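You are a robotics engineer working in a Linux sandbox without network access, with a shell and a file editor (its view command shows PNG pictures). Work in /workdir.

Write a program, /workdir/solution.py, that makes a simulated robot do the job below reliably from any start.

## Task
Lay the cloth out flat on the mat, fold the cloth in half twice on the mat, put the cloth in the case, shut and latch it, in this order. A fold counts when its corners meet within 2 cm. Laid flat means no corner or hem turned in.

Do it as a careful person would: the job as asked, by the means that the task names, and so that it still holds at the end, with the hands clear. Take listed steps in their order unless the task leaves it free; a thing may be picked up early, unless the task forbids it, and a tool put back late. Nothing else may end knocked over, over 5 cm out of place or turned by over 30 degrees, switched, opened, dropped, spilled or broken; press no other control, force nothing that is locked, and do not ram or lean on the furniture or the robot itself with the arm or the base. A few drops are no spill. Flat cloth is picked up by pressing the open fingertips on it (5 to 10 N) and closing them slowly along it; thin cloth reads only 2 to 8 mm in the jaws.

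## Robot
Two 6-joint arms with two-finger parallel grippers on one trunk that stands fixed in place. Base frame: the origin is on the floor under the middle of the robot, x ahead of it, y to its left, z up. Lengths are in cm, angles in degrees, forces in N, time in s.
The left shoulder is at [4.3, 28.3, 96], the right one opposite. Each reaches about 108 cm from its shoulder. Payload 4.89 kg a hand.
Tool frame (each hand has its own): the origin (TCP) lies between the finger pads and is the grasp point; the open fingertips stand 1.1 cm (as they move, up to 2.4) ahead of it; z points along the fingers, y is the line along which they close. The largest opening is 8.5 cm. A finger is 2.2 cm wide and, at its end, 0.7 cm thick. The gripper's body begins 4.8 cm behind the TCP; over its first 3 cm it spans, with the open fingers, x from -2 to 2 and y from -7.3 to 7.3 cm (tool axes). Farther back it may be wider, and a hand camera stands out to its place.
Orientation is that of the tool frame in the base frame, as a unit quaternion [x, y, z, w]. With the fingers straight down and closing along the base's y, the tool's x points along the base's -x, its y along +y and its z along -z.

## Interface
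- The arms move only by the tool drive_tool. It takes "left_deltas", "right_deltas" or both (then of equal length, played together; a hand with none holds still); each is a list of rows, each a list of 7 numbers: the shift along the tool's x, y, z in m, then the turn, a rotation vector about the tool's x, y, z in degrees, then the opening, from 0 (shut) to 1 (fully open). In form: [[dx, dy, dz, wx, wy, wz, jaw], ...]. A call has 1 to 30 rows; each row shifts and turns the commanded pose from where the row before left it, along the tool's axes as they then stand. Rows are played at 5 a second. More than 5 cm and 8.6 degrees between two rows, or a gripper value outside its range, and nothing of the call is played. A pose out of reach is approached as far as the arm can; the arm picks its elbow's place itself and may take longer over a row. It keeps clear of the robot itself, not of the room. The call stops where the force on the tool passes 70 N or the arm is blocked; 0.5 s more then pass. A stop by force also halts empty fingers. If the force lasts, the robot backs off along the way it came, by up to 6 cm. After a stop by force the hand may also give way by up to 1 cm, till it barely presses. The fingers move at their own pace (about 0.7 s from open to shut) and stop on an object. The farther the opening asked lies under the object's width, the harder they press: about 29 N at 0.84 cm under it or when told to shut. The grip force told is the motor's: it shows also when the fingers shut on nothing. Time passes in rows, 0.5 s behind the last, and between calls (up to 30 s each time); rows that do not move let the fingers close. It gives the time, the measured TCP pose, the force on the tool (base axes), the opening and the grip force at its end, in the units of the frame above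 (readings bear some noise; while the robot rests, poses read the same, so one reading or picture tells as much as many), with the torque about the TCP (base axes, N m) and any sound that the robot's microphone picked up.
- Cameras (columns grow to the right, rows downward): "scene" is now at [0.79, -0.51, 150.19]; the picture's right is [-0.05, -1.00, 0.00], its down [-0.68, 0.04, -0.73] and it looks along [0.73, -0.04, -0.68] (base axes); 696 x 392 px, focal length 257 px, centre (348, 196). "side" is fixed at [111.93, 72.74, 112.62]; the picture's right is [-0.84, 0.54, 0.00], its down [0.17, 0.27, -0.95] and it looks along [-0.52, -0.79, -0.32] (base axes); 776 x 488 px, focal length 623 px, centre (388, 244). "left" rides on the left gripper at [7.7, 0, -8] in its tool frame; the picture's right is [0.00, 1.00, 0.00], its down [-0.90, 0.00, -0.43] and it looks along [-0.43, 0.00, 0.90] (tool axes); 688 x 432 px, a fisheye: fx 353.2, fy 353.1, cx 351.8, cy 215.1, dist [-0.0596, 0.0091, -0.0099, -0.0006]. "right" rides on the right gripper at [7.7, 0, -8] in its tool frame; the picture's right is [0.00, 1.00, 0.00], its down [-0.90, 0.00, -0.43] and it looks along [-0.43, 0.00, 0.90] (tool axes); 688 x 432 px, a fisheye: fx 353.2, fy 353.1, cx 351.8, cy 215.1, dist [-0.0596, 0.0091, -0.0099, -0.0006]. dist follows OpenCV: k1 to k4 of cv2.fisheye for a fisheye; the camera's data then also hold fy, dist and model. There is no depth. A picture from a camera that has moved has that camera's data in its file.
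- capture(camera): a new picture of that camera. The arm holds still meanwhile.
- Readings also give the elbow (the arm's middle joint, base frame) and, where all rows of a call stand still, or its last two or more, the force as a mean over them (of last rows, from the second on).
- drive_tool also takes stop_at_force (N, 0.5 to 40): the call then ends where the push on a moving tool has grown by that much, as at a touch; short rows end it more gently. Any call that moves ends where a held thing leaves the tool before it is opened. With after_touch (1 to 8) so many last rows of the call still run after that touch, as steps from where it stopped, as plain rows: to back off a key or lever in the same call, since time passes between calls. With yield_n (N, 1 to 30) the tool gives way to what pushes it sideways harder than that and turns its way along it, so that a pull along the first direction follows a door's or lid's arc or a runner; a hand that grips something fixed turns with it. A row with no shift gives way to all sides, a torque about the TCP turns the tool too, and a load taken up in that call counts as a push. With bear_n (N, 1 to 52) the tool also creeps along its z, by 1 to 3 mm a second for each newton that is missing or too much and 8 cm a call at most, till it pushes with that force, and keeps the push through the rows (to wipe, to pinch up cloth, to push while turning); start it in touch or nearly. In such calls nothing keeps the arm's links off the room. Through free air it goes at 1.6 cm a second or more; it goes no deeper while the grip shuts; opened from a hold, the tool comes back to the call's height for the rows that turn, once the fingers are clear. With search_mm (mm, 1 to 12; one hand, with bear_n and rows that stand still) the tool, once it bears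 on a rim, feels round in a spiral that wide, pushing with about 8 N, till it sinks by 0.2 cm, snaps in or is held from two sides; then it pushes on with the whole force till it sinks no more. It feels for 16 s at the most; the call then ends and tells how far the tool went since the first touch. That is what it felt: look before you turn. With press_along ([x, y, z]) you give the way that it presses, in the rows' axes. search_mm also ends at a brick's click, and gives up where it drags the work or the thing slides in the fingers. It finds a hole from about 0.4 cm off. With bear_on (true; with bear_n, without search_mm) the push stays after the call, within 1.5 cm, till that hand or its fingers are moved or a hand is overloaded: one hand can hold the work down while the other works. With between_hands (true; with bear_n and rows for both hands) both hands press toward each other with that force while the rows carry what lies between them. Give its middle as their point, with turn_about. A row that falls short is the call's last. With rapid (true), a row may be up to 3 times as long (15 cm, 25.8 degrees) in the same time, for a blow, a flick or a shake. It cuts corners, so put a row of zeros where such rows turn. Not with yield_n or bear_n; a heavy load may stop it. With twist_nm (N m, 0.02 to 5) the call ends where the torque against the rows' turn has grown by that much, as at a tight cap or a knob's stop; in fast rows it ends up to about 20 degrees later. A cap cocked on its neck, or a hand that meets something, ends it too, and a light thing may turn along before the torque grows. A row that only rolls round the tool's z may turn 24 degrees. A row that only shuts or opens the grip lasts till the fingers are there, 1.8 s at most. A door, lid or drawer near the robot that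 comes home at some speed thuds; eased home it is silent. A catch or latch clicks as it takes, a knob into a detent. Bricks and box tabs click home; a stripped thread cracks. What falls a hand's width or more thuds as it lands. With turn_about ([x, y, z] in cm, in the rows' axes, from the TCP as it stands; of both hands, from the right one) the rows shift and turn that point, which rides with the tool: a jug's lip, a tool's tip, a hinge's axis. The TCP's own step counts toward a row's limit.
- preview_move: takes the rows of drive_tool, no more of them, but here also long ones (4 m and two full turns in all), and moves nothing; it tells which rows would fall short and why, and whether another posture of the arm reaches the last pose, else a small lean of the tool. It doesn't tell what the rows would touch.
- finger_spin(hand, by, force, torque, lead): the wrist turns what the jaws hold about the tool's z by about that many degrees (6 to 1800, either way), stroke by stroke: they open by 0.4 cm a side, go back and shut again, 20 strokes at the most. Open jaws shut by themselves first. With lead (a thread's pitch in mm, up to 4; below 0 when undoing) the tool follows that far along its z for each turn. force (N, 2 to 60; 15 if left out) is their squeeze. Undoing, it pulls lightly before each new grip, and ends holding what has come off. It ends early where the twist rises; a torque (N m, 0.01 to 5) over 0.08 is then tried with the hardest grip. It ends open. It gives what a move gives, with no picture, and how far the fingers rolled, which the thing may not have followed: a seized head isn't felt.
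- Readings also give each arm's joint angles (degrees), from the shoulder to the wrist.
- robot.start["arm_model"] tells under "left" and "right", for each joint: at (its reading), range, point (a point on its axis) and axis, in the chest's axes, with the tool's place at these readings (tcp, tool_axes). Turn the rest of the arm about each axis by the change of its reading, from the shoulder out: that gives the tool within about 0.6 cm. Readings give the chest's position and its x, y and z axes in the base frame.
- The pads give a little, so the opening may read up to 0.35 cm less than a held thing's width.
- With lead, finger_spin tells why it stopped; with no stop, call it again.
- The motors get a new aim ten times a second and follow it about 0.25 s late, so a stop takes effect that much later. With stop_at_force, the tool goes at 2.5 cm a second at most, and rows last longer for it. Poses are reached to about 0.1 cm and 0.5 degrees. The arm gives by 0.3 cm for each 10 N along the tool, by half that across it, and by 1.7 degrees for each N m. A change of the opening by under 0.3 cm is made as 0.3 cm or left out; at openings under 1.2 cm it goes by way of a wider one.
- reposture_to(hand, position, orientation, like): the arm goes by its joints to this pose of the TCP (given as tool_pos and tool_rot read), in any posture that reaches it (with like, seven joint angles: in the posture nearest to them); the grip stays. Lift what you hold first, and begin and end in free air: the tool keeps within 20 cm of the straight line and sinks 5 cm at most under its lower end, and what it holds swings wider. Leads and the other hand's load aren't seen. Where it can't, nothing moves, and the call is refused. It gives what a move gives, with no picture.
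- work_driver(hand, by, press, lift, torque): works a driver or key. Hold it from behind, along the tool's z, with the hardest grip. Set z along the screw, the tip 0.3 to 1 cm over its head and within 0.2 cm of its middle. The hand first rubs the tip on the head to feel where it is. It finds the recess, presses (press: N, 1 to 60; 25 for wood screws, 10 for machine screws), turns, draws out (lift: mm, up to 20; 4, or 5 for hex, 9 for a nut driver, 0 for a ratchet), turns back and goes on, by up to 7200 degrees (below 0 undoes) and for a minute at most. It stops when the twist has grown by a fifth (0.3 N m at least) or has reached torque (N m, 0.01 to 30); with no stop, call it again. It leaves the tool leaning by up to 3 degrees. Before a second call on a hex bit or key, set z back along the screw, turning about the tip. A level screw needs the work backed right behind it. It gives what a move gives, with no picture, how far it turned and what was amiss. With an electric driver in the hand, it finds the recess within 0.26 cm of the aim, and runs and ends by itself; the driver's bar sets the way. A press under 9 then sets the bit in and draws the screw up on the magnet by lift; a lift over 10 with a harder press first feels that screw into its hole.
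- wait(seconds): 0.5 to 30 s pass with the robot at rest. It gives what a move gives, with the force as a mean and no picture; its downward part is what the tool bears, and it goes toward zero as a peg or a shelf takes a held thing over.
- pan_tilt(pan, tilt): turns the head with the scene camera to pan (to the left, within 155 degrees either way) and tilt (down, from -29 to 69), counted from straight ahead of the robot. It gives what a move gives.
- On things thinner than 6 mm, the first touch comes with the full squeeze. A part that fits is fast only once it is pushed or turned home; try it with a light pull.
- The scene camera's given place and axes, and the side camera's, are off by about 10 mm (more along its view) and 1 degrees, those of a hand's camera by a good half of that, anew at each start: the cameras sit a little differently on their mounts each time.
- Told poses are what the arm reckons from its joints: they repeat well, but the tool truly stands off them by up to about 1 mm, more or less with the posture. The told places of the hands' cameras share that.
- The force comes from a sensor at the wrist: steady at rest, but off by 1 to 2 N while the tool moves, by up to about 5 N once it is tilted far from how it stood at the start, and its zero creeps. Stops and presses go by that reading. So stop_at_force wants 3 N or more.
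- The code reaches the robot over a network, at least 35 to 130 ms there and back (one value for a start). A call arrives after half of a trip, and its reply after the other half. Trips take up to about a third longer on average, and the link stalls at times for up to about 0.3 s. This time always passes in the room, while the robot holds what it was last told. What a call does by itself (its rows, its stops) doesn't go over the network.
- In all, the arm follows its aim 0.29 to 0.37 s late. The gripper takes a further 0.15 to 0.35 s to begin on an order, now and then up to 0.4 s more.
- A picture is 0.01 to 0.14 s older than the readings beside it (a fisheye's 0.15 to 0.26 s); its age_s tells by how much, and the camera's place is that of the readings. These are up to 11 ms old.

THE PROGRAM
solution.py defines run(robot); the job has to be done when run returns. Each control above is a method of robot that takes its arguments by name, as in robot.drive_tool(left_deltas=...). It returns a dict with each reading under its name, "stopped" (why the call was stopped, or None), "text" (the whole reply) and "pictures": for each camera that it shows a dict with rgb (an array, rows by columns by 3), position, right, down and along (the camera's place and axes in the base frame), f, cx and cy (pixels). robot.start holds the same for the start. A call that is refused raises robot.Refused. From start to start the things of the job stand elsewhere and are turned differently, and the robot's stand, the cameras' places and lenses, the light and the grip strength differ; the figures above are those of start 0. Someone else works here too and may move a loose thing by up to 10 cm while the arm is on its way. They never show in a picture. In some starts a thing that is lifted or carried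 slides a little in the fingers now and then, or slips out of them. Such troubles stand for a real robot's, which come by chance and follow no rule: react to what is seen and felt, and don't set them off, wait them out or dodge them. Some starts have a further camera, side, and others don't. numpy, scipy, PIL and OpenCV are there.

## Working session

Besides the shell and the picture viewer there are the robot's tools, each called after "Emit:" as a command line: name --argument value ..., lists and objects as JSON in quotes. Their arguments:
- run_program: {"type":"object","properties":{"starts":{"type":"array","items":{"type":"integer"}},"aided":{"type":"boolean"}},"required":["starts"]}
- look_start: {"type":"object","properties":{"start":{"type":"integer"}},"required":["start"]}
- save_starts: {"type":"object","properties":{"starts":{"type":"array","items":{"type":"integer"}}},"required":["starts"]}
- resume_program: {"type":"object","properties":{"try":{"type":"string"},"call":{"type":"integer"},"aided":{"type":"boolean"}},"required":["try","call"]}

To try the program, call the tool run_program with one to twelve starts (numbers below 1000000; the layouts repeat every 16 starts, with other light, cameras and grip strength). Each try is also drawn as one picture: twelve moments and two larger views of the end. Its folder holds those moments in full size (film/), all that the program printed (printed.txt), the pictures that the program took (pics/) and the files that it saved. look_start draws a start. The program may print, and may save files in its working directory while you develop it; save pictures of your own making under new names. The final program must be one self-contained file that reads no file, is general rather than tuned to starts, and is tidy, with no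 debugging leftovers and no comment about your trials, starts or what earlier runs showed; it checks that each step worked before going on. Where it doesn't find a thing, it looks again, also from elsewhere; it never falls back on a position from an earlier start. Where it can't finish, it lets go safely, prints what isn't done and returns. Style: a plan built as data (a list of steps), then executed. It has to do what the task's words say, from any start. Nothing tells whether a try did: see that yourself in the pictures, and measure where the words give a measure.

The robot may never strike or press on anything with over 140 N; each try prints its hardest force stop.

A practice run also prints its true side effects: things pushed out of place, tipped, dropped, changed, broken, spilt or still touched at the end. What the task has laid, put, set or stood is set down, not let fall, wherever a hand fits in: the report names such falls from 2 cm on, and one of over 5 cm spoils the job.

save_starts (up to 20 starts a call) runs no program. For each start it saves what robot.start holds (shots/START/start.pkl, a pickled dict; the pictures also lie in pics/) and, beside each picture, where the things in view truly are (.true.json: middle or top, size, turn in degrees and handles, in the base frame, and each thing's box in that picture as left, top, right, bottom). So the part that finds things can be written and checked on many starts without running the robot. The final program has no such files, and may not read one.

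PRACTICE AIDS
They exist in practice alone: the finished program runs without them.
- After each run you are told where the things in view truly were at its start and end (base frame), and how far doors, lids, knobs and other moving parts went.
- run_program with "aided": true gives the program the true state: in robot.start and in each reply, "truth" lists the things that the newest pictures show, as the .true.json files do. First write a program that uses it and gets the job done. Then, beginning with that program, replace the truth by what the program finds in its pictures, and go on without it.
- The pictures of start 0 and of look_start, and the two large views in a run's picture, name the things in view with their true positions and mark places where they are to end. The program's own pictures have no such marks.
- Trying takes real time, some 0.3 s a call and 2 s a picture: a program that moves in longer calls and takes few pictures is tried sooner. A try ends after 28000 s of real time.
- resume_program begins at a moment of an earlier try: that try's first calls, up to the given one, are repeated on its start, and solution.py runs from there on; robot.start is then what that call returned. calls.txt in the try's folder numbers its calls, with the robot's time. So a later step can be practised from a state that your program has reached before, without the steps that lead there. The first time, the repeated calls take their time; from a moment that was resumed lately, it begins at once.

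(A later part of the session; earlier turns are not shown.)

```bash
cd /workdir/dev; cat p3_vision.py p4_survey.py
```

```text
# ---------------------------------------------------------------- pictures

UNSEEN, OTHER_THING, TABLE, MAT, YELLOW, TEAL = range(6)


def chroma(rgb):
    """Red and blue against green as log ratios, and the brightness."""
    light = cv2.GaussianBlur(np.asarray(rgb, np.float32), (0, 0), 0.8) + 6
    ratios = np.log(light[..., ::2] / light[..., 1:2])
    return ratios, light.max(axis=2)


def colour_cast(view):
    """How a camera tints the brown table top."""
    ratios, brightness = chroma(view.picture["rgb"])
    top = Grid((92, 0), (56, 100), 1.0)
    samples = view.from_above(top, TABLE_GUESS, ratios)[view.from_above(top, TABLE_GUESS, brightness) > 35]
    samples = samples[(samples[:, 1] > -0.6) & (samples[:, 0] - samples[:, 1] > 0.1) & (samples[:, 0] > -0.1)]
    if len(samples) < 300:
        return None
    centre = np.median(samples, axis=0)
    for _ in range(3):
        gaps = np.linalg.norm(samples - centre, axis=1)
        centre = np.median(samples[gaps <= np.median(gaps)], axis=0)
    return centre - (0.19, -0.23)


def classify(rgb, cast):
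    ratios, brightness = chroma(rgb)
    red, blue = np.moveaxis(ratios - cast, 2, 0)
    kinds = np.full(red.shape, OTHER_THING, np.uint8)
    lit = brightness > 28
    kinds[lit & (red - blue > 0.18) & (red > 0.06)] = TABLE
    kinds[lit & (blue - red > 0.12) & (blue > 0.06)] = MAT
    kinds[lit & (red < -0.42) & (blue < 0.14)] = TEAL
    kinds[lit & (blue < -0.45) & (red > -0.15) & (red < 0.1 - 0.45 * blue)] = YELLOW
    kinds[(kinds == TABLE) & ~thick(kinds == TABLE, 3)] = OTHER_THING    # streaks of sheen on the cloth
    return kinds


def grown(mask, cells):
    disc = cv2.getStructuringElement(cv2.MORPH_ELLIPSE, (2 * cells + 1,) * 2)
    return cv2.dilate(mask.astype(np.uint8), disc) > 0


def thick(mask, cells):
    """The mask without its thin streaks."""
    return grown(~grown(~mask, cells), cells)


def largest_patch(mask):
    count, labels, stats, _ = cv2.connectedComponentsWithStats(mask.astype(np.uint8))
    if count < 2:
        return np.zeros(mask.shape, bool)
    return labels == 1 + np.argmax(stats[1:, cv2.CC_STAT_AREA])


def outline(mask):
    """The outer boundary of the largest patch, as (row, column) pairs."""
    contours, _ = cv2.findContours(mask.astype(np.uint8), cv2.RETR_EXTERNAL, cv2.CHAIN_APPROX_NONE)
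    if not contours:
        return np.zeros((0, 2), int)
    return max(contours, key=cv2.contourArea)[:, 0, ::-1]


class Grid:
    """A window of square cells on the table; rows run along x and columns along y."""

    def __init__(self, centre, size, cell):
        self.cell = cell
        self.origin = np.asarray(centre[:2]) - np.asarray(size) / 2
        shape = np.round(np.broadcast_to(size, 2) / cell).astype(int)
        self.points = self.place(np.moveaxis(np.indices(shape), 0, 2))

    def place(self, cells):
        return self.origin + np.asarray(cells) * self.cell

    def at_level(self, z):
        return np.dstack([self.points, np.full(self.points.shape[:2], z)])


class DrapedGrid(Grid):
    """A grid that droops over the table's near edge as the cloth does."""

    RADIUS = 1.6

    def __init__(self, job, centre, size, cell):
        super().__init__(centre, size, cell)
        over = np.maximum(job.brink - job.mat.local(self.points)[..., 0], 0)
        bend = np.minimum(over / self.RADIUS, np.pi / 2)
        back, down = over - self.RADIUS * np.sin(bend), over + self.RADIUS * (1 - np.cos(bend) - bend)
        self.droop = np.dstack([back[..., None] * heading(job.mat.yaw), -down])

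    def at_level(self, z):
        return super().at_level(z) + self.droop


class View:
    """A picture, with the kind of thing in each pixel and the camera's corrected place."""

    def __init__(self, camera, picture, tool_axes=None):
        self.camera, self.picture, self.tool_axes = camera, picture, tool_axes
        self.kinds = None
        self.focal = np.array([picture["f"], picture.get("fy", picture["f"])])
        self.middle = np.array([picture["cx"], picture["cy"]])
        self.fisheye = np.array(picture["dist"]) if picture.get("model") == "fisheye" else None
        self.mount(np.zeros(6))

    def mount(self, error):
        """Correct for a hand camera's shift and turn on its mount."""
        self.position = np.array(self.picture["position"], float)
        self.axes = np.column_stack([self.picture[name] for name in ("right", "down", "along")])
        if self.tool_axes is not None:
            self.position += self.tool_axes @ error[:3]
            self.axes = self.axes @ Rotation.from_rotvec(error[3:], degrees=True).as_matrix()

    def pixels(self, points):
        local = (points - self.position) @ self.axes
        radius = np.maximum(np.linalg.norm(local[..., :2], axis=-1), 1e-9)
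        angle = np.minimum(np.arctan2(radius, local[..., 2]), 1.25)
        if self.fisheye is None:
            reach = np.tan(angle)
        else:
            reach = angle * np.polyval([*self.fisheye[::-1], 1], angle ** 2)
        return self.middle + self.focal * local[..., :2] * (reach / radius)[..., None]

    def rays(self, pixels):
        flat = (np.asarray(pixels, float) - self.middle) / self.focal
        if self.fisheye is not None:
            flat = cv2.fisheye.undistortPoints(flat[None], np.eye(3), self.fisheye)[0]
        return np.column_stack([flat, np.ones(len(flat))]) @ self.axes.T

    def shadow(self, rays, z):
        """Where rays from the camera meet the level z."""
        return self.position[:2] + rays[:, :2] * ((z - self.position[2]) / rays[:, 2])[:, None]

    def from_above(self, grid, z, layer=None):
        """What the camera sees in each cell of a grid at level z."""
        where = self.pixels(grid.at_level(z)).astype(np.float32)
        return cv2.remap(self.kinds if layer is None else layer, where, None, cv2.INTER_NEAREST)


class Eyes:
    """The cameras, with what has been learnt of their tint and their mounts."""

    def __init__(self, robot, hands):
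        self.robot, self.hands = robot, hands
        self.cast = {}
        self.error = {camera: np.zeros(6) for camera in (*HANDS, "scene")}

    def look(self, *cameras):
        self.hands.wait()
        views = []
        for camera in cameras:
            picture = self.robot.capture(camera=camera)["pictures"][camera]
            view = View(camera, picture, self.hands.frame(camera)[1] if camera in HANDS else None)
            view.mount(self.error[camera])
            if self.cast.get(camera) is None:
                self.cast[camera] = colour_cast(view)
            view.kinds = classify(picture["rgb"], 0 if self.cast[camera] is None else self.cast[camera])
            DBG.view(view)  #DBG
            views.append(view)
        return views


# ---------------------------------------------------------------- the mat

MAT_THICKNESS = 0.2


@dataclass
class Mat:
    centre: np.ndarray
    yaw: float
    size: np.ndarray
    z: float

    def local(self, points):
        ahead = heading(self.yaw)
        return (points - self.centre) @ np.column_stack([ahead, across(ahead)])

    def place(self, x, y):
        ahead = heading(self.yaw)
        return self.centre + x * ahead + y * across(ahead)

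    def overhang(self, points):
        return (np.abs(self.local(points)) - self.size / 2).max(axis=-1)


def spot_mat(view):
    """The mat's rough place in the head camera's picture, or None."""
    grid = Grid((88, 0), (70, 160), 0.5)
    blue = view.from_above(grid, TABLE_GUESS) == MAT
    blue = largest_patch(cv2.morphologyEx(blue.astype(np.uint8), cv2.MORPH_OPEN, np.ones((5, 5))))
    if blue.sum() * grid.cell ** 2 < 350:
        return None
    centre, size, yaw = cv2.minAreaRect(grid.points[blue].astype(np.float32))
    return Mat(np.array(centre), wrap(yaw, 90), np.full(2, max(size)), TABLE_GUESS)


def mat_edge_pixels(view, mat):
    """Pixels on the boundary between the mat and the bare table."""
    ratios, _ = chroma(view.picture["rgb"])
    blueness = ratios[..., 1] - ratios[..., 0]
    is_mat, is_table = view.kinds == MAT, view.kinds == TABLE
    if not is_mat.any() or not is_table.any():
        return np.zeros((0, 2))
    level = (np.median(blueness[is_mat]) + np.median(blueness[is_table])) / 2
    bluer = blueness > level
    solid = [~grown(~mask, 2) for mask in (is_mat, is_table, view.kinds == OTHER_THING)]
    edge = bluer & grown(~bluer, 1) & grown(solid[0], 5) & grown(solid[1], 6)
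    edge &= ~grown(solid[2] | (view.kinds >= YELLOW), 6)
    pixels = np.argwhere(edge)[::3, ::-1].astype(float)
    if len(pixels):
        pixels = pixels[np.abs(mat.overhang(view.shadow(view.rays(pixels), mat.z))) < 6]
    return pixels


def calibrate(views, mat):
    """Fit the mat and both hand cameras' mount errors to the mat's edges in many views."""
    edges = [(view, mat_edge_pixels(view, mat)) for view in views]
    edges = [(view, pixels) for view, pixels in edges if len(pixels) > 30]
    if any(sum(view.camera == hand for view, _ in edges) < 3 for hand in HANDS):
        raise Trouble("the mat's edges do not show in enough pictures")

    def unpack(values):
        return Mat(values[:2], values[2], values[3:5], mat.z), dict(zip(HANDS, values[5:].reshape(2, 6)))

    def misfit(values):
        fitted, errors = unpack(values)
        gaps = [0.3 * values[5:]]
        for view, pixels in edges:
            view.mount(errors[view.camera])
            gaps.append(fitted.overhang(view.shadow(view.rays(pixels), mat.z)))
        return np.concatenate(gaps)

    values = np.concatenate([mat.centre, [mat.yaw], mat.size, np.zeros(12)])
    for scale in (1.0, 0.15):
        fit = least_squares(misfit, values, loss="cauchy", f_scale=scale, max_nfev=25)
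        values = fit.x
    DBG.log("calib", np.round(values, 2), "med", np.round(np.median(np.abs(fit.fun)), 3), [len(p) for _, p in edges])  #DBG
    if np.median(np.abs(fit.fun)) > 0.2:
        raise Trouble("the pictures of the mat do not agree")
    return unpack(values)


def find_brink(views, mat):
    """Where the table ends toward the robot, as an x in the mat's axes."""
    xs = -mat.size[0] / 2 - np.arange(1, 20, 0.1)
    lines = np.array([[np.append(mat.place(x, y), mat.z - MAT_THICKNESS) for x in xs] for y in range(-25, 26)])
    ends = []
    for view in views:
        for kinds in cv2.remap(view.kinds, view.pixels(lines).astype(np.float32), None, cv2.INTER_NEAREST):
            end = np.argmax(kinds != TABLE)
            if end > 0 and (kinds[end:end + 20] == OTHER_THING).all():
                ends.append(xs[end])
    agreeing = np.abs(np.subtract.outer(ends, ends)) < 0.4
    DBG.log("brink", np.percentile(ends or [0], [10, 30, 50, 70, 90]), len(ends), agreeing.sum(axis=1).max(initial=0))  #DBG
    if agreeing.sum(axis=1).max(initial=0) < 25:
        raise Trouble("the table's edge does not show")
    return float(np.median(np.array(ends)[agreeing[agreeing.sum(axis=1).argmax()]]))


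# ---------------------------------------------------------------- the case

CASE_HALF = 9.3                # half the outer width of the square box
CASE_HEIGHT = 5.8
HINGE_BACK = 9.5               # hinge axis behind the box's middle
LID_LENGTH = 18.9
LID_OPEN = 112.0
LATCH_FRONT = 9.9              # latch pivot ahead of the box's middle
LATCH_HEIGHT = 3.8
LATCH_LENGTH = 2.5


@dataclass
class Case:
    centre: np.ndarray
    yaw: float                 # the way that its latch faces
    z: float
    lid: float = LID_OPEN

    def place(self, front, left=0.0, up=0.0):
        ahead = heading(self.yaw)
        return np.append(self.centre + front * ahead + left * across(ahead), self.z + up)

    def on_lid(self, out, left=0.0, above=0.0, angle=None):
        """A point so far out from the hinge and so far off the lid's outer face."""
        c, s = heading(self.lid if angle is None else angle)
        return self.place(out * c - above * s - HINGE_BACK, left, CASE_HEIGHT + out * s + above * c)

    def box_corners(self):
        return np.array([self.place(a * CASE_HALF, b * CASE_HALF, up)
                         for a in (-1, 1) for b in (-1, 1) for up in (0, CASE_HEIGHT)])

    def lid_corners(self, ceiling):
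        """The corners of as much of the lid as lies under a given level."""
        length = min(LID_LENGTH, (ceiling - self.z - CASE_HEIGHT) / max(heading(self.lid)[1], 0.01))
        return np.array([self.on_lid(out, side * CASE_HALF, above)
                         for out in (0, length) for side in (-1, 1) for above in (0, 0.25)])

    def lid_surface(self):
        """Points all over the lid, to keep the arm clear of."""
        return np.array([self.on_lid(out, left) for out in np.linspace(0, LID_LENGTH + 1, 9)
                         for left in np.linspace(-CASE_HALF, CASE_HALF, 9)])


def case_outline(view):
    """Rays to the case's outline, but for the stretches where something hides it."""
    teal = largest_patch(cv2.morphologyEx((view.kinds == TEAL).astype(np.uint8), cv2.MORPH_CLOSE, np.ones((7, 7))))
    cells = outline(teal)[::3]
    dark = np.asarray(view.picture["rgb"]).max(axis=2) < 62
    hidden = (view.kinds == YELLOW) | ~grown(~(dark & (view.kinds == OTHER_THING)), 2)
    hidden[[0, -1]] = hidden[:, [0, -1]] = True
    cells = cells[~grown(hidden, 7)[tuple(cells.T)]]
    rays = view.rays(cells[:, ::-1]) if len(cells) > 20 else np.zeros((0, 3))
    return rays[rays[:, 2] < -0.3 * np.linalg.norm(rays, axis=1)]


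def case_misfit(case, outlines):
    """How far each point of the seen outlines lies from the outline that this case would have."""
    gaps = []
    for view, rays in outlines:
        parts = case.box_corners(), case.lid_corners(view.position[2] - 1)
        points = view.shadow(rays, case.z)
        gap = np.min([outside_hull(points, view.shadow(part - view.position, case.z)) for part in parts], axis=0)
        gaps.append(gap * rays[:, 2] / np.linalg.norm(rays, axis=1))
    return np.concatenate(gaps)


def fit_case(views, guesses, free_lid=False):
    """The case whose outline suits the views best, and the share of outline that it explains."""
    outlines = [(view, case_outline(view)) for view in views]
    outlines = [(view, rays) for view, rays in outlines if len(rays) > 20]
    if not outlines:
        return guesses[0], 0.0

    def refine(guess, scale):
        def unpack(values):
            return replace(guess, centre=values[:2], yaw=values[2], lid=values[3] if free_lid else guess.lid)

        start = [*guess.centre, guess.yaw] + [guess.lid] * free_lid
        fit = least_squares(lambda values: case_misfit(unpack(values), outlines), start, loss="cauchy",
                            f_scale=scale, max_nfev=15, x_scale=[1, 1, 4, 4][:len(start)])
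        return unpack(fit.x), float(np.mean(np.abs(fit.fun) < 0.5))

    return max((refine(refine(guess, 2.0)[0], 0.3) for guess in guesses), key=lambda result: result[1])


def spot_case(view, z):
    """The rough middle of the case in the head camera's picture, or None."""
    grid = Grid((88, 0), (70, 180), 0.5)
    teal = largest_patch(view.from_above(grid, z + CASE_HEIGHT / 2) == TEAL)
    if teal.sum() * grid.cell ** 2 < 80:
        return None
    points = grid.points[teal]
    span = np.linalg.norm(points - view.position[:2], axis=1)
    return points[span < span.min() + 22].mean(axis=0)


# ---------------------------------------------------------------- the job

class Job:
    """The robot and what it knows of the table."""

    def __init__(self, robot):
        self.robot = robot
        self.hands = Hands(robot)
        self.eyes = Eyes(robot, self.hands)
        self.mat = None
        self.brink = None      # the table's near edge, as an x in the mat's axes
        self.case = None
        self.home = None       # where the case belongs
        self.side = 27.0       # the cloth's side, measured anew once it lies flat
        self.shape = None      # the cloth as last seen, as long as it has not been touched
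        self.setbacks = 0
        self.retries = 0       # setbacks since a step last succeeded

    @property
    def safe_z(self):
        """A height at which the fingertips pass over the open lid."""
        return (self.mat.z if self.mat else TABLE_GUESS) + 29

    def raised(self, hand_pose):
        """The upright pose at the safe height over a lower one."""
        return hand_pose if hand_pose[2] >= self.safe_z else pose(hand_pose, self.safe_z, hand_pose[3])

    def rise(self, *hands):
        z = self.safe_z
        low = {hand: self.raised(self.hands.pose(hand)) for hand in hands if self.hands.pose(hand)[2] < z - 0.5}
        if low:
            self.hands.go(low)

    def travel(self, goals, openings=None):
        """Bring hands to their goals by way of the safe height."""
        routes = {hand: [self.raised(self.hands.pose(hand)), self.raised(goal), goal] for hand, goal in goals.items()}
        self.hands.go(routes, openings=openings)

    def rest_pose(self, hand):
        return pose((50, 47 * SIDE[hand]), self.safe_z + 6)

    def rest(self, *hands):
        away = [hand for hand in hands if distance(self.hands.pose(hand), self.rest_pose(hand)) > 2]
        if away:
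            self.travel({hand: self.rest_pose(hand) for hand in away})

    def view_pose(self, point, height, yaw=0.0, lean=0.0):
        """A pose from which a point on the table shows in the part of the picture free of fingers."""
        back = (height + 10) * np.tan(np.radians(13 + lean)) - 7.7
        return pose(point - back * heading(yaw), self.mat.z + height, yaw, lean * heading(yaw))


def head_views(job):
    """Pictures of the head camera, each in another direction."""
    for pan, tilt in ((0, 42), (-20, 45), (20, 45), (0, 55)):
        job.robot.pan_tilt(pan=pan, tilt=tilt)
        yield job.eyes.look("scene")[0]


def survey_mat(job):
    """Find the mat, feel its height and calibrate the hand cameras on it."""
    hands = job.hands
    job.rest(*HANDS)
    hands.set_opening(dict.fromkeys(HANDS, 0))
    hands.wait(1)
    hands.empty = {hand: hands.width(hand) for hand in HANDS}
    hands.set_opening(dict.fromkeys(HANDS, FULL_OPENING))
    job.mat = next(filter(None, map(spot_mat, head_views(job))), None)
    if job.mat is None:
        raise Trouble("the mat is nowhere to be seen")
    views = []
    for hand in HANDS:
        for height, yaw, lean in ((40, 0, 0), (33, -75, 12), (30, 45, -5), (29, -25, 25)):
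            job.travel({hand: job.view_pose(job.mat.centre, height, yaw * SIDE[hand], lean)})
            views += job.eyes.look(hand)
        job.rest(hand)

    grid = Grid(job.mat.centre, 24, 0.5)
    bare = views[0].from_above(grid, job.mat.z) == MAT
    room = np.minimum(cv2.distanceTransform(bare.astype(np.uint8), cv2.DIST_L2, 3) * grid.cell, 6)
    room -= 0.1 * np.linalg.norm(grid.points - job.mat.place(-10, 8), axis=2)
    spot = grid.place(np.unravel_index(np.argmax(room), room.shape))
    job.travel({"left": pose(spot, job.mat.z + 3)}, {"left": 1.5})
    if not hands.touch({"left": shifted(hands.pose("left"), z=-7)}):
        raise Trouble("the mat was not felt")
    job.mat.z = hands.pose("left")[2]
    job.travel({"left": job.rest_pose("left")}, {"left": FULL_OPENING})
    job.mat, errors = calibrate(views, job.mat)
    job.eyes.error.update(errors)


def survey_brink(job):
    """Find the table's near edge, over which a hem can be taken by its faces."""
    near = job.mat.place(-job.mat.size[0] / 2, 0)
    job.travel({hand: job.view_pose(near + (0, 13 * SIDE[hand]), 30) for hand in HANDS},
               dict.fromkeys(HANDS, FULL_OPENING))
    job.brink = find_brink(job.eyes.look(*HANDS), job.mat)


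def find_case(job, free_lid=False):
    """Look at the case from two sides with the right hand's camera; search anew if it has gone."""
    def look_near(point):
        views = []
        for sideways, yaw in ((9, -25), (-7, 20)):
            job.travel({"right": job.view_pose(point + (0, sideways), 44, yaw, 4)},
                       None if "right" in job.hands.busy() else {"right": FULL_OPENING})
            views += job.eyes.look("right")
        return views

    def places():
        if job.case:
            yield job.case.centre
        job.rest(*(hand for hand in HANDS if hand not in job.hands.busy()))
        for view in head_views(job):
            yield spot_case(view, job.mat.z)

    for point in places():
        if point is None:
            continue
        views = look_near(point)
        case, share = fit_case(views, [job.case], free_lid) if job.case else (None, 0)
        if share < 0.7:
            lids = (LID_OPEN, 50, 0) if free_lid else (LID_OPEN,)
            guesses = [Case(point, yaw, job.mat.z - 0.1, lid) for yaw in range(0, 360, 45) for lid in lids]
            case, share = fit_case(views, guesses, free_lid)
        DBG.log("case", case, round(share, 2), "TRUE", DBG.truth.get("case"), DBG.truth.get("case lid", {}).get("now"))  #DBG
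        if share > 0.6:
            job.case = case
            return views
    raise Trouble("the case is nowhere to be seen")
```

```bash
cd /workdir/dev; cat p5_shape.py
```

```text
# ---------------------------------------------------------------- the cloth as it is seen

BLUNT = 0.9                    # a corner that falls so far short of its sides' crossing is turned in


class Shape:
    """The cloth's silhouette at one level, as all given views agree on it."""

    def __init__(self, job, views, grid, z=None):
        self.grid, self.views = grid, views
        z = z or job.mat.z + 0.2
        kinds = np.array([view.from_above(grid, z) for view in views])
        for view, layer in zip(views, kinds):
            latch = job.case.place(LATCH_FRONT + 1.2, 0, LATCH_HEIGHT + 0.6)
            near = np.linalg.norm(grid.points - view.shadow(latch[None] - view.position, z), axis=2) < 3.8
            layer[near & (layer == YELLOW)] = UNSEEN
        kinds[(kinds == TABLE) & (job.mat.overhang(grid.points) < -1)] = OTHER_THING
        bare = ((kinds == TABLE) | (kinds == MAT)).any(axis=0)
        yellow = (kinds == YELLOW).any(axis=0) & ~bare
        streak = int(np.ceil(0.4 / grid.cell))
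        self.mask = largest_patch(~thick(~yellow, streak) & ~bare)
        self.hidden = thick(~bare & ~self.mask, streak)
        self.contour = grid.place(outline(self.mask))
        self.points = grid.points[self.mask]
        self.area = len(self.points) * grid.cell ** 2

    @property
    def middle(self):
        return self.points.mean(axis=0)

    def inward(self, point, radius=4.0):
        """From a point of the outline into the cloth."""
        return unit(self.points[np.linalg.norm(self.points - point, axis=1) < radius].mean(axis=0) - point)

    def angles(self, radius):
        """The angle that the cloth fills round each point of the outline."""
        cells = int(round(radius / self.grid.cell))
        disc = cv2.getStructuringElement(cv2.MORPH_ELLIPSE, (2 * cells + 1,) * 2).astype(np.float32)
        filled = cv2.filter2D((self.hidden | self.mask).astype(np.float32), -1, disc / disc.sum())
        return 360 * filled[tuple(outline(self.mask).T)]

    def tips(self):
        """The outline's jutting points, the sharpest first."""
        if not self.area:
            return []
        score = self.angles(1.5) + self.angles(4.5)
        tips = []
        for index in np.argsort(score):
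            if score[index] < 300 and all(distance(self.contour[index], tip) > 4 for tip in tips):
                tips.append(self.contour[index])
        return tips

    def tip_near(self, point, within):
        """The jutting point that is nearest to a given one, or None."""
        tips = [tip for tip in self.tips() if distance(tip, point) < within]
        return min(tips, key=lambda tip: distance(tip, point), default=None)

    def edge_near(self, point, inward):
        """Where a finger that passes the point on its way inward meets the cloth."""
        offsets = self.points - point
        depths = offsets[np.abs(offsets @ across(inward)) < 1.1] @ inward
        depths = depths[np.abs(depths) < 4]
        if not len(depths) or depths.min() < -3.8:
            raise Trouble("the cloth is no longer where it was")
        return point + depths.min() * inward

    def box(self):
        """The corners of the smallest rectangle round the cloth: near left, far left, far right, near right."""
        centre, size, yaw = cv2.minAreaRect(self.contour.astype(np.float32))
        ahead = heading(wrap(yaw, 90))
        axes = np.array([ahead, across(ahead)])
        half = np.abs((self.contour - centre) @ axes.T).max(axis=0)
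        return centre + np.array([(-1, 1), (1, 1), (1, -1), (-1, -1)]) * half @ axes

    def quad(self):
        """The points of the outline that reach farthest into the corners of its box."""
        box = self.box()
        diagonals = [unit(box[i] - box[i - 1]) + unit(box[i] - box[i - 3]) for i in range(4)]
        return np.array([self.contour[np.argmax(self.contour @ way)] for way in diagonals])

    def corners(self):
        """Where straight lines along the four sides cross, in the order of the box."""
        box = self.box()
        lines = []
        for start, end in zip(box, np.roll(box, -1, axis=0)):
            along, length = unit(end - start), distance(start, end)
            way, out = (self.contour - start) @ along, (self.contour - start) @ across(along)
            own = (np.abs(way / length - 0.5) < 0.38) & (out > -4)
            slope, offset = np.polyfit(way[own], out[own], 1) if own.sum() > 5 else (0, 0)
            normal = across(along) - slope * along
            lines.append([*normal, normal @ start + offset])
        pairs = np.stack([lines, np.roll(lines, 1, axis=0)], axis=1)
        return np.linalg.solve(pairs[..., :2], pairs[..., 2:])[..., 0]

    def gaps(self, points):
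        """How far each of the points is from the outline."""
        return np.array([np.linalg.norm(self.contour - point, axis=1).min() for point in points])


def side_lengths(corners):
    """The lengths of the left, far, right and near sides."""
    return np.linalg.norm(corners - np.roll(corners, -1, axis=0), axis=1)


def look_at_cloth(job, point, hands=HANDS):
    """The cloth's shape, seen from two sides by the hands that are free."""
    views = []
    spots = {hand: [point + (-2, 13 * SIDE[hand])] for hand in hands}
    if len(hands) == 1:
        spots[hands[0]].append(point + (-4, 1 * SIDE[hands[0]]))
    for turn in range(3 - len(hands)):
        job.travel({hand: job.hands.arm[hand].drawn_in(job.view_pose(spots[hand][turn], 36)) for hand in hands},
                   dict.fromkeys(hands, FULL_OPENING))
        views += job.eyes.look(*hands)
    shape = Shape(job, views, Grid(point, (60, 76), 0.15))
    if shape.area < 50:
        raise Trouble("the cloth is not where it was")
    DBG.cloth("look"); DBG.log("area", round(shape.area))  #DBG
    DBG.top("look", Grid(shape.middle, 40, 0.12), job.mat.z, views, shape.tips(), [])  #DBG
    return shape


def current_shape(job):
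    """The cloth's shape as last seen or, if that is out of date, found anew from the head camera on."""
    shape, job.shape = job.shape, None
    if shape:
        return shape
    job.rest(*HANDS)
    for view in head_views(job):
        rough = Shape(job, [view], Grid(job.mat.place(8, 0), (76, 130), 0.5))
        if rough.area > 40:
            return look_at_cloth(job, rough.middle, HANDS if abs(rough.middle[1]) < 25 else
                                 ["left" if rough.middle[1] > 0 else "right"])
    raise Trouble("the cloth is nowhere to be seen")


def lies_flat(job, shape, leniency):
    """Whether the silhouette is a whole square on the mat, with no corner or hem turned in."""
    corners = shape.corners()
    sides = side_lengths(corners)
    diagonals = np.linalg.norm(corners[:2] - corners[2:], axis=1)
    DBG.log("flat?", sides, diagonals, "gaps", shape.gaps(corners), "hem", np.abs(outside_hull(shape.contour, corners)).max().round(2), "over", job.mat.overhang(shape.contour).max().round(1))  #DBG
    return (sides.min() > 0.8 * job.side and np.ptp(sides) < 1.0 * leniency and np.ptp(diagonals) < 2.0
            and shape.gaps(corners).max() < BLUNT * min(leniency, 1.3)
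            and np.abs(outside_hull(shape.contour, corners)).max() < 0.7 * leniency
            and job.mat.overhang(shape.contour).max() < 0)


def corner_rises(job, shape):
    """How far each corner of the flat cloth curls up: seen from low over the middle, it then juts out."""
    corners = shape.corners()
    spots = {hand: shape.middle + (0, 13 * SIDE[hand]) for hand in HANDS}
    job.travel({hand: pose(spot, job.mat.z + 4.5, 90 * SIDE[hand]) for hand, spot in spots.items()}, dict.fromkeys(HANDS, 0))
    lows, rises = job.eyes.look(*HANDS), []
    for index, corner in enumerate(corners):
        way, low = unit(corner - shape.middle), lows[index // 2]
        close = Shape(job, [low], Grid(corner, 14, 0.1))
        DBG.top("rise", close.grid, job.mat.z + 0.2, [low], [corner])  #DBG
        slopes = [(corner - view.position[:2]) @ way / (view.position[2] - job.mat.z) for view in (low, *shape.views)]
        jut = (close.contour @ way).max(initial=-np.inf) - (shape.contour @ way).max()
        rises.append(jut / (slopes[0] - min(slopes[1:])))
    DBG.log("RISES", np.round(rises, 2), "at", corners.ravel()); DBG.cloth("rises")  #DBG
    return np.array(rises)


def corner_spread(job, shape, index):
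    """How far apart the folded cloth's four corners are, which lie at the given corner of its silhouette.

    Layers that have shifted lengthen the sides that meet there, and blunt that corner.
    """
    corners = shape.corners()
    excess = side_lengths(corners) - job.side / 2
    DBG.log("folded?", excess, "gaps", shape.gaps(corners), "out", outside_hull(shape.contour, corners).max().round(2), "area", round(shape.area / job.side ** 2, 3))  #DBG
    if np.abs(excess).max() > 2.5 or outside_hull(shape.contour, corners).max() > 1.3:
        return np.inf
    spread = 0.5 + 0.5 * (excess[index] + excess[index - 1]) + 1.3 * shape.gaps(corners)[index]
    DBG.log("SPREAD", round(spread, 2), DBG.gaps())  #DBG
    return spread
```

```bash
cd /workdir/dev; cat p6_grips.py
```

```text
# ---------------------------------------------------------------- taking hold of the cloth

PINCH_WIDTH = 4.3              # the jaws' opening at the start of a pinch
FIRM_HOLD = 0.14               # the least that the jaws read on a pinch that will hold
HEM_INSET = 2.2                # from a corner to the middle of the finger that takes its hem
OVERHANG = 2.55                # how far a hem is drawn over the table's edge
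BRINK_GAP = 0.5                # how far the fingertips stay off that edge


class Grip:
    """A pinch of the lying cloth: the fingertips press on it and meet at a point, closing along a way."""

    def __init__(self, job, hand, point, way, width=PINCH_WIDTH, facing=None):
        self.point, self.width, self.z = point, width, job.mat.z
        arm = job.hands.arm[hand]
        facing = -60 * SIDE[hand] if facing is None else facing
        options = []
        for yaw in wrap(bearing(way) + np.array([90, -90])):
            leant = arm.within_reach(pose(point, self.z - tip_retreat(width), yaw), heading(yaw))
            if np.linalg.norm(leant[4:]) < 35 and arm.can_roll(leant):
                options.append((abs(yaw - facing), yaw, leant[4:]))
        _, self.yaw, self.lean = min(options, key=lambda option: option[0], default=(None, None, None))

    def stance(self, opening):
        """The hand's pose while the jaws are so far open."""
        return pose(self.point, self.z - tip_retreat(opening), self.yaw, self.lean)


def look_closely(job, grips, size=20):
    """Bring the hands over their grips; give the silhouette that each one sees there."""
    above = {hand: shifted(grip.stance(grip.width), z=10) for hand, grip in grips.items()}
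    openings = dict.fromkeys(grips, 7.0)
    if all(distance(job.hands.pose(hand)[:2], above[hand][:2]) < 6 for hand in grips):
        job.hands.go(above, openings=openings)
    else:
        job.travel(above, openings)
    views = dict(zip(grips, job.eyes.look(*grips)))
    return {hand: Shape(job, [views[hand]], Grid(grips[hand].point, size, 0.1)) for hand in grips}


def close_grips(job, grips):
    """Press the fingertips down and close them slowly; tell whether all hands hold the cloth."""
    hands = job.hands
    first = {hand: grip.stance(grip.width) for hand, grip in grips.items()}
    hands.go({hand: [shifted(step, z=3.5), shifted(step, z=0.7)] for hand, step in first.items()},
             openings={hand: grip.width for hand, grip in grips.items()})
    press = {"bear_n": 10, "bear_on": True}
    hands.play({hand: [hands.pose(hand)] * 8 for hand in grips}, **press)
    DBG.log("  landed", [(np.round(hands.pose(k)[2] - first[k][2], 2), hands.reading[k + "_ft_torque"]) for k in grips])  #DBG
    shares = np.maximum(np.linspace(0.9, -0.3, 13), 0)
    tracks = {}
    for hand, grip in grips.items():
        sunk = hands.pose(hand)[2] - first[hand][2]
        sway = 0.06 * heading(grip.yaw)    # a row that stood still would wait for the jaws
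        tracks[hand] = [shifted(grip.stance(share * grip.width), *(row % 2 * sway), z=sunk)
                        for row, share in enumerate(shares)]
    hands.play(tracks, {hand: shares * grip.width for hand, grip in grips.items()}, **press)
    hands.trace({hand: [shifted(hands.pose(hand), z=1.5)] for hand in grips}, 6)
    DBG.log("GRIP", [(k, 0, g.width, np.round(g.point, 1), hands.width(k), hands.holds(k)) for k, g in grips.items()])  #DBG
    return all(hands.thickness(hand) > 0.1 for hand in grips)


def put_back(job, grips):
    """Undo grips: open the fingers the way they closed, and lift them off."""
    shares = np.linspace(0, 1, 7)
    for hand, grip in grips.items():
        job.hands.go({hand: shifted(grip.stance(0), z=0.4)}, 8)
        job.hands.play({hand: [shifted(grip.stance(share * grip.width), z=0.3) for share in shares]},
                       {hand: shares * grip.width}, bear_n=8)
        job.hands.go({hand: shifted(job.hands.pose(hand), z=5)})


def pinch_at(job, hand, tip, inward, turn=0):
    """A pinch at a tip, across it or (turned by 45 degrees) along one of its sides; None if out of reach."""
    point = tip + 3.3 * heading(bearing(inward) - 0.42 * turn)
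    grips = (Grip(job, hand, point, heading(bearing(inward) + 90 + turn + twist))
             for twist in (0, 25, -25, 50, -50))
    return next((grip for grip in grips if grip.yaw is not None), None)


def take_tip(job, hand, shape, tip, thickest=0.3):
    """Pinch up a jutting tip; try another way after a miss, a slight hold or one that is too thick."""
    hands = job.hands
    inward = shape.inward(tip)
    for turn, limit in zip((45, 0, -45, 45), (thickest, thickest, np.inf, np.inf)):
        grip = pinch_at(job, hand, tip, inward, turn)
        if grip:
            close = look_closely(job, {hand: grip})[hand]
            DBG.top("close", close.grid, job.mat.z, close.views, [tip] + close.tips(), [])  #DBG
            seen = close.tip_near(tip, 3.0)
            tip = close.edge_near(tip, inward) if seen is None else seen
            grip = pinch_at(job, hand, tip, inward, turn)
        if not grip:
            raise Trouble(f"the cloth is out of the {hand} hand's reach")
        DBG.log("TURN", turn)  #DBG
        close_grips(job, {hand: grip})
        if FIRM_HOLD < hands.thickness(hand) < limit:
            return
        put_back(job, {hand: grip})
    raise Trouble("the fingers did not get hold of the cloth")


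def slide_cloth(job, starts, goals):
    """Press both hands' shut fingers on the cloth, slide it over the table and lift them off."""
    hands, mat = job.hands, job.mat

    def stances(points, height):
        line = points["left"] - points["right"]
        return {hand: hem_pose(job, hand, point, height, 0, np.linalg.norm(line) + 4, -across(unit(line)))
                for hand, point in points.items()}

    job.travel(stances(starts, 4), dict.fromkeys(HANDS, 0))
    hands.go(stances(starts, 0.4), 10)
    hands.play({hand: [hands.pose(hand)] * 9 for hand in HANDS}, bear_n=7, bear_on=True)
    hands.trace({hand: [at_height(step, hands.pose(hand)[2])] for hand, step in stances(goals, 0).items()},
                6, bear_n=7, bear_on=True)
    hands.go({hand: shifted(hands.pose(hand), z=5) for hand in HANDS})


def hem_pose(job, hand, point, height, lean, span, inward=None, opening=0.0):
    """One of two hands on a hem; the closer they are, the more they slant apart."""
    inward = heading(job.mat.yaw) if inward is None else inward
    return edge_pose(np.append(point, job.mat.z + height), inward, -SIDE[hand] * across(inward), lean,
                     np.interp(span, (9, 21), (16, 0)), opening)


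def at_brink(job, places, *stations):
    """Routes of the hands before the table's edge, each at its y, through stations (gap, height, opening)."""
    span = np.ptp(list(places.values())) or np.inf
    return {hand: [hem_pose(job, hand, job.mat.place(job.brink - gap, y), height, 65, span, opening=opening)
                   for gap, height, opening in stations] for hand, y in places.items()}


def view_overhang(job, places, insets):
    """Look at a hem that droops over the table's edge; give the y and the overhang so far in from each end."""
    mat, ahead = job.mat, heading(job.mat.yaw)
    job.hands.go({hand: [at_height(job.hands.pose(hand), mat.z + 6), *route]
                  for hand, route in at_brink(job, places, (7, 2, 5)).items()}, 14, dict.fromkeys(places, 5.0))
    seen, overhangs = {}, {}
    for hand, view in zip(places, job.eyes.look(*places)):
        point, outward, inset = mat.place(job.brink, places[hand]), SIDE[hand] * across(ahead), insets[hand]
        close = Shape(job, [view], DrapedGrid(job, point, (16, 12 + 2 * inset), 0.1), mat.z - 0.1)
        DBG.top("brink", close.grid, mat.z - 0.1, [view], [point])  #DBG
        hem = close.edge_near(point - 2 * ahead, ahead)
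        end = close.edge_near(hem + 1.3 * ahead + inset * outward, -outward)
        x, seen[hand] = mat.local(close.edge_near(end - inset * outward - 1.3 * ahead, ahead))
        overhangs[hand] = job.brink - x
    DBG.cloth("at brink"); DBG.log("places", *[np.round(list(d.values()), 2) for d in (places, seen, overhangs)], "brink", mat.place(job.brink, 0))  #DBG
    return seen, overhangs


def grip_overhang(job, places, least=0.1, height=0.1):
    """Brush the drooping hem up with the lower fingers and take it by its faces; tell whether that worked."""
    hands = job.hands
    wide = dict.fromkeys(places, 6.8)
    hands.go(at_brink(job, places, (4, -4.0, 6.8), (0.35, -4.0, 6.8)), 12, wide)
    hands.go(at_brink(job, places, (0.35, -2.4, 6.8), (1.1, -0.8, 6.8), (BRINK_GAP, height - 0.3, 6.8)), 4)
    DBG.photo(job, list(places)[-1]); DBG.cloth("brushed")  #DBG
    openings = 6.8 * np.maximum(np.linspace(1, -0.25, 9), 0)
    hands.play(at_brink(job, places, *[(BRINK_GAP, height, opening) for opening in openings[:-1]]),
               dict.fromkeys(places, openings[1:]))
    DBG.log("FACE", [round(hands.thickness(h), 2) for h in places], [hands.pose(h)[:3] for h in places]); DBG.cloth("face")  #DBG
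    if all(least < hands.thickness(hand) < 0.55 for hand in places):
        hands.go(at_brink(job, places, (0, 2.5, 0)), 8)
        return True
    hands.go(at_brink(job, places, (BRINK_GAP, -0.6, 6.8), (2, -2.5, 6.8), (6, -2.5, 6.8)), 6, wide)
    return False


def take_hem(job, shape, ends, inset=HEM_INSET):
    """Slide the cloth till a hem droops over the table's edge, and take it by its faces, which leaves no crease."""
    mat, along = job.mat, unit(ends[0] - ends[1])
    inward = -across(along)
    starts = {hand: shape.edge_near(end - SIDE[hand] * inset * along, inward) + (OVERHANG + 1.1) * inward
              for hand, end in zip(HANDS, ends)}
    places = {hand: middle_line(job) + SIDE[hand] * (distance(*starts.values()) + 0.3) / 2 for hand in HANDS}
    slide_cloth(job, starts, {hand: mat.place(job.brink + 0.9, y) for hand, y in places.items()})
    for attempt in range(5):
        places, overhangs = view_overhang(job, places, dict.fromkeys(HANDS, inset))
        lacks = {hand: 0.75 * (OVERHANG - overhang) for hand, overhang in overhangs.items()}
        if max(map(abs, lacks.values())) < 0.36 + 0.1 * attempt:
            if grip_overhang(job, places):
                return
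            inset += 0.6
        else:
            slide_cloth(job, *({hand: mat.place(job.brink + 1.2 + max(way * lacks[hand], 0), y)
                                for hand, y in places.items()} for way in (1, -1)))
    raise Trouble("the fingers did not get hold of the hem")


def carry(job, routes, speed=15.0):
    """Move the cloth, and make sure that it is still held."""
    job.hands.go(routes, speed)
    if not all(map(job.hands.holds, routes)):
        raise Trouble("the cloth slipped out of the fingers")


def let_go(job, *hands):
    job.hands.set_opening(dict.fromkeys(hands, 3.0))
    job.hands.go({hand: shifted(job.hands.pose(hand), z=7) for hand in hands}, 10)


def slip_off(job, way, *hands):
    """Open the leaning hands a little and draw them off the laid edge, along a way."""
    job.hands.set_opening(dict.fromkeys(hands, 1.6))
    now = {hand: job.hands.pose(hand) for hand in hands}
    job.hands.go({hand: [shifted(step, *(4 * way), z=0.5), shifted(step, *(5 * way), z=5)]
                  for hand, step in now.items()}, 7)


def iron(job, edges, length):
    """Pin the cloth behind each edge with one fingertip, and stroke the edge flat with the other."""
    hands = job.hands
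    starts = {}
    for hand, (edge, inward) in edges.items():
        yaw = wrap(bearing(inward) + 90 + 30 * SIDE[hand], 180) - 30 * SIDE[hand]
        starts[hand] = hands.arm[hand].within_reach(pose(edge + length * inward, job.mat.z, yaw), heading(yaw))
    job.travel({hand: shifted(start, z=4) for hand, start in starts.items()}, dict.fromkeys(edges, 0))
    hands.go({hand: shifted(start, z=0.7) for hand, start in starts.items()}, 10)
    hands.play({hand: [hands.pose(hand)] * 6 for hand in edges}, bear_n=7)
    openings = np.minimum(np.arange(1, 9) / 7, 1) * (length - 0.3)
    hands.play({hand: [shifted(hands.pose(hand), *(-opening / 2 * inward), z=-tip_retreat(opening))
                       for opening in openings] for hand, (_, inward) in edges.items()},
               dict.fromkeys(edges, openings), bear_n=7)
    hands.go({hand: shifted(hands.pose(hand), z=5) for hand in edges})


def abreast(job, stations, span):
    """Routes for both hands side by side, through stations (x, y, height, lean) over the mat."""
    return {hand: [job.hands.arm[hand].within_reach(
        hem_pose(job, hand, job.mat.place(x, y + SIDE[hand] * span / 2), height, lean, span), heading(job.mat.yaw))
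        for x, y, height, lean in stations] for hand in HANDS}


def hang_abreast(job, station, span):
    """Lift the cloth by both hands and swing them side by side to a station."""
    now = {hand: job.hands.pose(hand) for hand in HANDS}
    goal = {hand: route[0] for hand, route in abreast(job, [station], span).items()}
    line = (now["left"] - now["right"])[:2]
    routes = {hand: [] for hand in HANDS}
    for share in np.linspace(0, 1, 6)[1:]:
        steps = {hand: now[hand] + share * (goal[hand] - now[hand]) for hand in HANDS}
        middle = (steps["left"] + steps["right"])[:2] / 2
        half = heading(bearing(line) + share * wrap(job.mat.yaw + 90 - bearing(line))) / 2
        half *= (1 - share) * np.linalg.norm(line) + share * span
        for hand, step in steps.items():
            z = now[hand][2] + min(2 * share, 1) * (goal[hand][2] - now[hand][2])
            routes[hand].append(pose(middle + SIDE[hand] * half, z, step[3], step[4:]))
    carry(job, routes, 14)


def pull_taut(job, longest):
    """Move the hands apart till the cloth between them is taut; give their span."""
    hands = job.hands
    pull = np.append(across(heading(job.mat.yaw)), np.zeros(4)) * (longest - hand_span(job)) / 2
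    hands.touch({hand: hands.pose(hand) + SIDE[hand] * pull for hand in HANDS}, 3.0, 1.3)
    DBG.log("STRETCHED", round(hand_span(job), 1), hands.width("left"), hands.width("right")); DBG.photo(job)  #DBG
    return hand_span(job) - 0.4


def combing(job, drop):
    """Stations (x, height) that lower a hanging hem before the table's edge and draw it over, which combs it out."""
    return [(job.brink + x, height) for x, height in
            ((-5.5, drop + 1.5), (-5, drop - 5.5), (0.45 * drop, 0.45 * drop), (0.92 * drop, 0.22 * drop))]


def middle_line(job):
    """The y in the mat's axes about which both hands reach well."""
    return float(np.clip(-job.mat.centre[1], -4, 12))


def hand_span(job):
    return distance(job.hands.pose("left")[:2], job.hands.pose("right")[:2])
```

```bash
cd /workdir/dev; cat p7_spread.py
```

```text
# ---------------------------------------------------------------- laying the cloth out

MARGIN = 2.0                   # from the mat's near edge to the laid cloth
CURLED = 1.4                   # a corner that stands so high would double over in the folding


def near_line(job):
    return MARGIN - job.mat.size[0] / 2


def trail_out(job):
    """Hang the cloth from the left hand and trail it toward the left; give its shape and far tip."""
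    hands, mat = job.hands, job.mat
    start, end = mat.place(-7, middle_line(job) - 13), mat.place(-7, middle_line(job) + 29)
    carry(job, {"left": [at_height(hands.pose("left"), mat.z + 28), pose(start, mat.z + 37, -90)]}, 18)
    hands.wait()
    carry(job, {"left": [pose(start + (0, 4), mat.z + 31, -90), pose(end - (0, 12), mat.z + 4, -90),
                         pose(end, mat.z + 1.5, -90)]}, 13)
    shape = look_at_cloth(job, end - (0, 27), ["right"])
    return shape, shape.contour[np.argmax(np.linalg.norm(shape.contour - end, axis=1))]


def lay_away(job, longest, drop):
    """Hang the cloth taut between both hands and trail it onto the table, away from the robot."""
    y = middle_line(job)
    hang_abreast(job, (job.brink + 4, y, drop + 2, 0), min(hand_span(job), longest - 6))
    span = pull_taut(job, longest)
    carry(job, abreast(job, [(x, y, height, 0) for x, height in (*combing(job, drop), (near_line(job) + drop, 1.5))], span), 10)


def lay_toward(job):
    """Hang the cloth by the hem that is held and trail it onto the mat, toward the robot."""
    hem, side, y = near_line(job), job.side, middle_line(job) / 8
    hang_abreast(job, (hem + side + 5, y, side + 0.5, 20), hand_span(job))
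    span = pull_taut(job, max(side - 2, hand_span(job) + 0.5))
    carry(job, abreast(job, [(hem + side, y, side - 6, 25), (hem + 10, y, 4.5, 42), (hem + 2, y, 1.3, 48)], span), 9)
    slip_off(job, -heading(job.mat.yaw), *HANDS)


def lay_on_mat(job):
    """Lift the cloth clear, however it is held, trail it onto the mat and let go."""
    hands, held = job.hands, job.hands.busy()
    now = {hand: hands.pose(hand) for hand in held}
    shift = job.mat.place(-8, middle_line(job)) - np.mean([step[:2] for step in now.values()], axis=0)
    hands.go({hand: [at_height(step, job.safe_z + 4), *(
        pose(step[:2] + shift + (ahead, 0), job.mat.z + height, step[3], step[4:] / 2)
        for ahead, height in ((0, 33), (3, 22), (12, 4)))] for hand, step in now.items()})
    let_go(job, *held)
    job.rise(*held)


def fetch(job, shape):
    """Bring back a cloth that lies far to the right or in the case, by a spot that is clear of the walls."""
    walls = np.abs(outside_hull(shape.points, job.case.box_corners()[:, :2]))
    depths = cv2.distanceTransform(shape.mask.astype(np.uint8), cv2.DIST_L2, 3)[shape.mask] * shape.grid.cell
    point = shape.points[np.argmax(np.minimum(walls - 3, depths))]
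    grip = Grip(job, "right", point, heading(job.case.yaw + 90), facing=wrap(job.case.yaw - 180))
    if grip.yaw is None:
        raise Trouble("the cloth is out of reach")
    job.rest("left")
    job.travel({"right": shifted(grip.stance(grip.width), z=10)}, {"right": grip.width})
    if not close_grips(job, {"right": grip}):
        raise Trouble("the fingers did not get hold of the cloth")
    lay_on_mat(job)


def first_tip(job, shape):
    """A tip that the left hand can pinch; after a setback, another one."""
    tips = [tip for tip in shape.tips()
            if job.mat.local(tip)[0] > job.brink + 2 and pinch_at(job, "left", tip, shape.inward(tip))]
    if tips:
        return tips[job.setbacks % min(len(tips), 3)]
    return shape.contour[np.argmin(np.linalg.norm(shape.contour - job.hands.arm["left"].base[:2], axis=1))]


def open_up(job, shape):
    """From a heap to a cloth that lies open, with a free hem toward the robot.

    Trailed from any point, the cloth's far tip is a corner; trailed from that, the opposite one.
    Held at these two and trailed again, it is a triangle whose apex is a neighbour of both.
    """
    hands = job.hands
    tip = first_tip(job, shape)
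    for enough in (0.87, 0.85, 0.75):
        job.rest("right")
        take_tip(job, "left", shape, tip)
        shape, tip = trail_out(job)
        DBG.log("LENGTH", round(distance(tip, hands.pose("left")[:2]), 1))  #DBG
        if distance(tip, hands.pose("left")[:2]) > enough * job.side:
            break
        let_go(job, "left")
    else:
        raise Trouble("no corner of the cloth came free")
    take_tip(job, "right", shape, tip)
    lay_away(job, 1.3 * job.side, 0.82 * job.side)
    let_go(job, "left")
    held = hands.pose("right")[:2]
    shape = look_at_cloth(job, held + (-10, 17), ["left"])
    apex = shape.contour[np.argmin(shape.contour[:, 0])]
    if shape.area < 0.75 * job.side ** 2 and distance(apex, held) > 0.62 * job.side:
        carry(job, {"right": pose(held, job.mat.z + 1.5, hands.pose("right")[3], (0, 22))})    # room for the other wrist
        take_tip(job, "left", shape, apex, thickest=0.275)
        lay_away(job, job.side - 2, job.side - 2)
        let_go(job, "left")
    let_go(job, "right")


def near_hem(job, shape):
    """The left and right ends of a long, straight stretch of outline that faces the robot, or None."""
    left, right = shape.corners()[[0, 3]]
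    along, offsets = unit(left - right) * np.sign(left[1] - right[1]), shape.contour - right
    ways = offsets[np.abs(offsets @ across(along)) < 1.8] @ along
    if not len(ways) or not 0.75 * job.side < np.ptp(ways) < job.side + 3:
        return None
    ends = right + np.outer([ways.max(), ways.min()], along)
    DBG.log("hem?", ends.ravel(), round(distance(*ends), 1), "bulge", round(shape.gaps(np.linspace(*ends, 20)).max(), 1))  #DBG
    on_table = job.mat.local(ends)[:, 0].min() > job.brink + 0.3
    return ends if on_table and shape.gaps(np.linspace(*ends, 20)).max() < 2.5 else None


def blunt_corners(job, shape):
    """Corners of an open cloth that are turned in a little: each one's place, way inward and depth."""
    corners = shape.corners()
    sides = side_lengths(corners)
    whole = np.abs(sides - job.side) < 1.8
    square = whole[3] and np.abs(outside_hull(shape.contour, corners)).mean() < 0.5
    return [(corner, unit(corners[index - 2] - corner), gap)
            for index, (corner, gap) in enumerate(zip(corners, shape.gaps(corners)))
            if BLUNT < gap < 3 and square and (whole.all() or index in (0, 3))]


def spread_cloth(job):
    """Lay the cloth out flat on the mat."""
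    shape = current_shape(job)
    done = []
    while True:
        leniency = 1 + 0.1 * max(len(done) - 4, 0)
        flat = lies_flat(job, shape, leniency)
        if flat and corner_rises(job, shape).max() < CURLED * leniency ** 2:
            break
        if len(done) > 14:
            raise Trouble("the cloth would not lie flat")
        layings = [deed for deed in done if deed != "ironed"]
        openness = shape.area / job.side ** 2
        hem = near_hem(job, shape) if openness > (0.56 if "opened" in layings[-2:] or not done else 0.75) else None
        blunt = blunt_corners(job, shape) if openness > 0.9 else []
        turn_over = flat or done[-1:] == ["ironed"] and any(inward[0] > 0 for _, inward, _ in blunt)
        DBG.log("CHOOSE", done, round(openness, 2), hem is not None, len(blunt))  #DBG
        if distance(shape.middle, job.case.centre) < 20 or shape.middle[1] < -32:
            fetch(job, shape)
            done.append("fetched")
        elif hem is None or (job.retries > 1 and not done):
            open_up(job, shape)
            done.append("opened")
        elif blunt and not flat and done[-1:] != ["ironed"]:
            for corner, inward, gap in blunt:
                hand = "left" if inward[1] < 0 else "right"
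                job.rest(OTHER[hand])
                iron(job, {hand: (corner, inward)}, min(2 * gap + 2.5, 7))
            done.append("ironed")
        elif distance(*hem) > job.side - 2 and layings[-2:] != ["toward", "toward"] and not turn_over:
            take_hem(job, shape, hem)
            lay_toward(job)
            done.append("toward")
        else:
            take_hem(job, shape, hem, HEM_INSET if distance(*hem) > job.side - 2 else min(4.0, (distance(*hem) - 16) / 2))
            lay_away(job, job.side - 2, job.side - 2)
            let_go(job, *HANDS)
            done.append("away")
        shape = look_at_cloth(job, job.mat.place(-3, middle_line(job) / 2))
    job.side, job.shape = side_lengths(shape.corners()).mean(), shape
```

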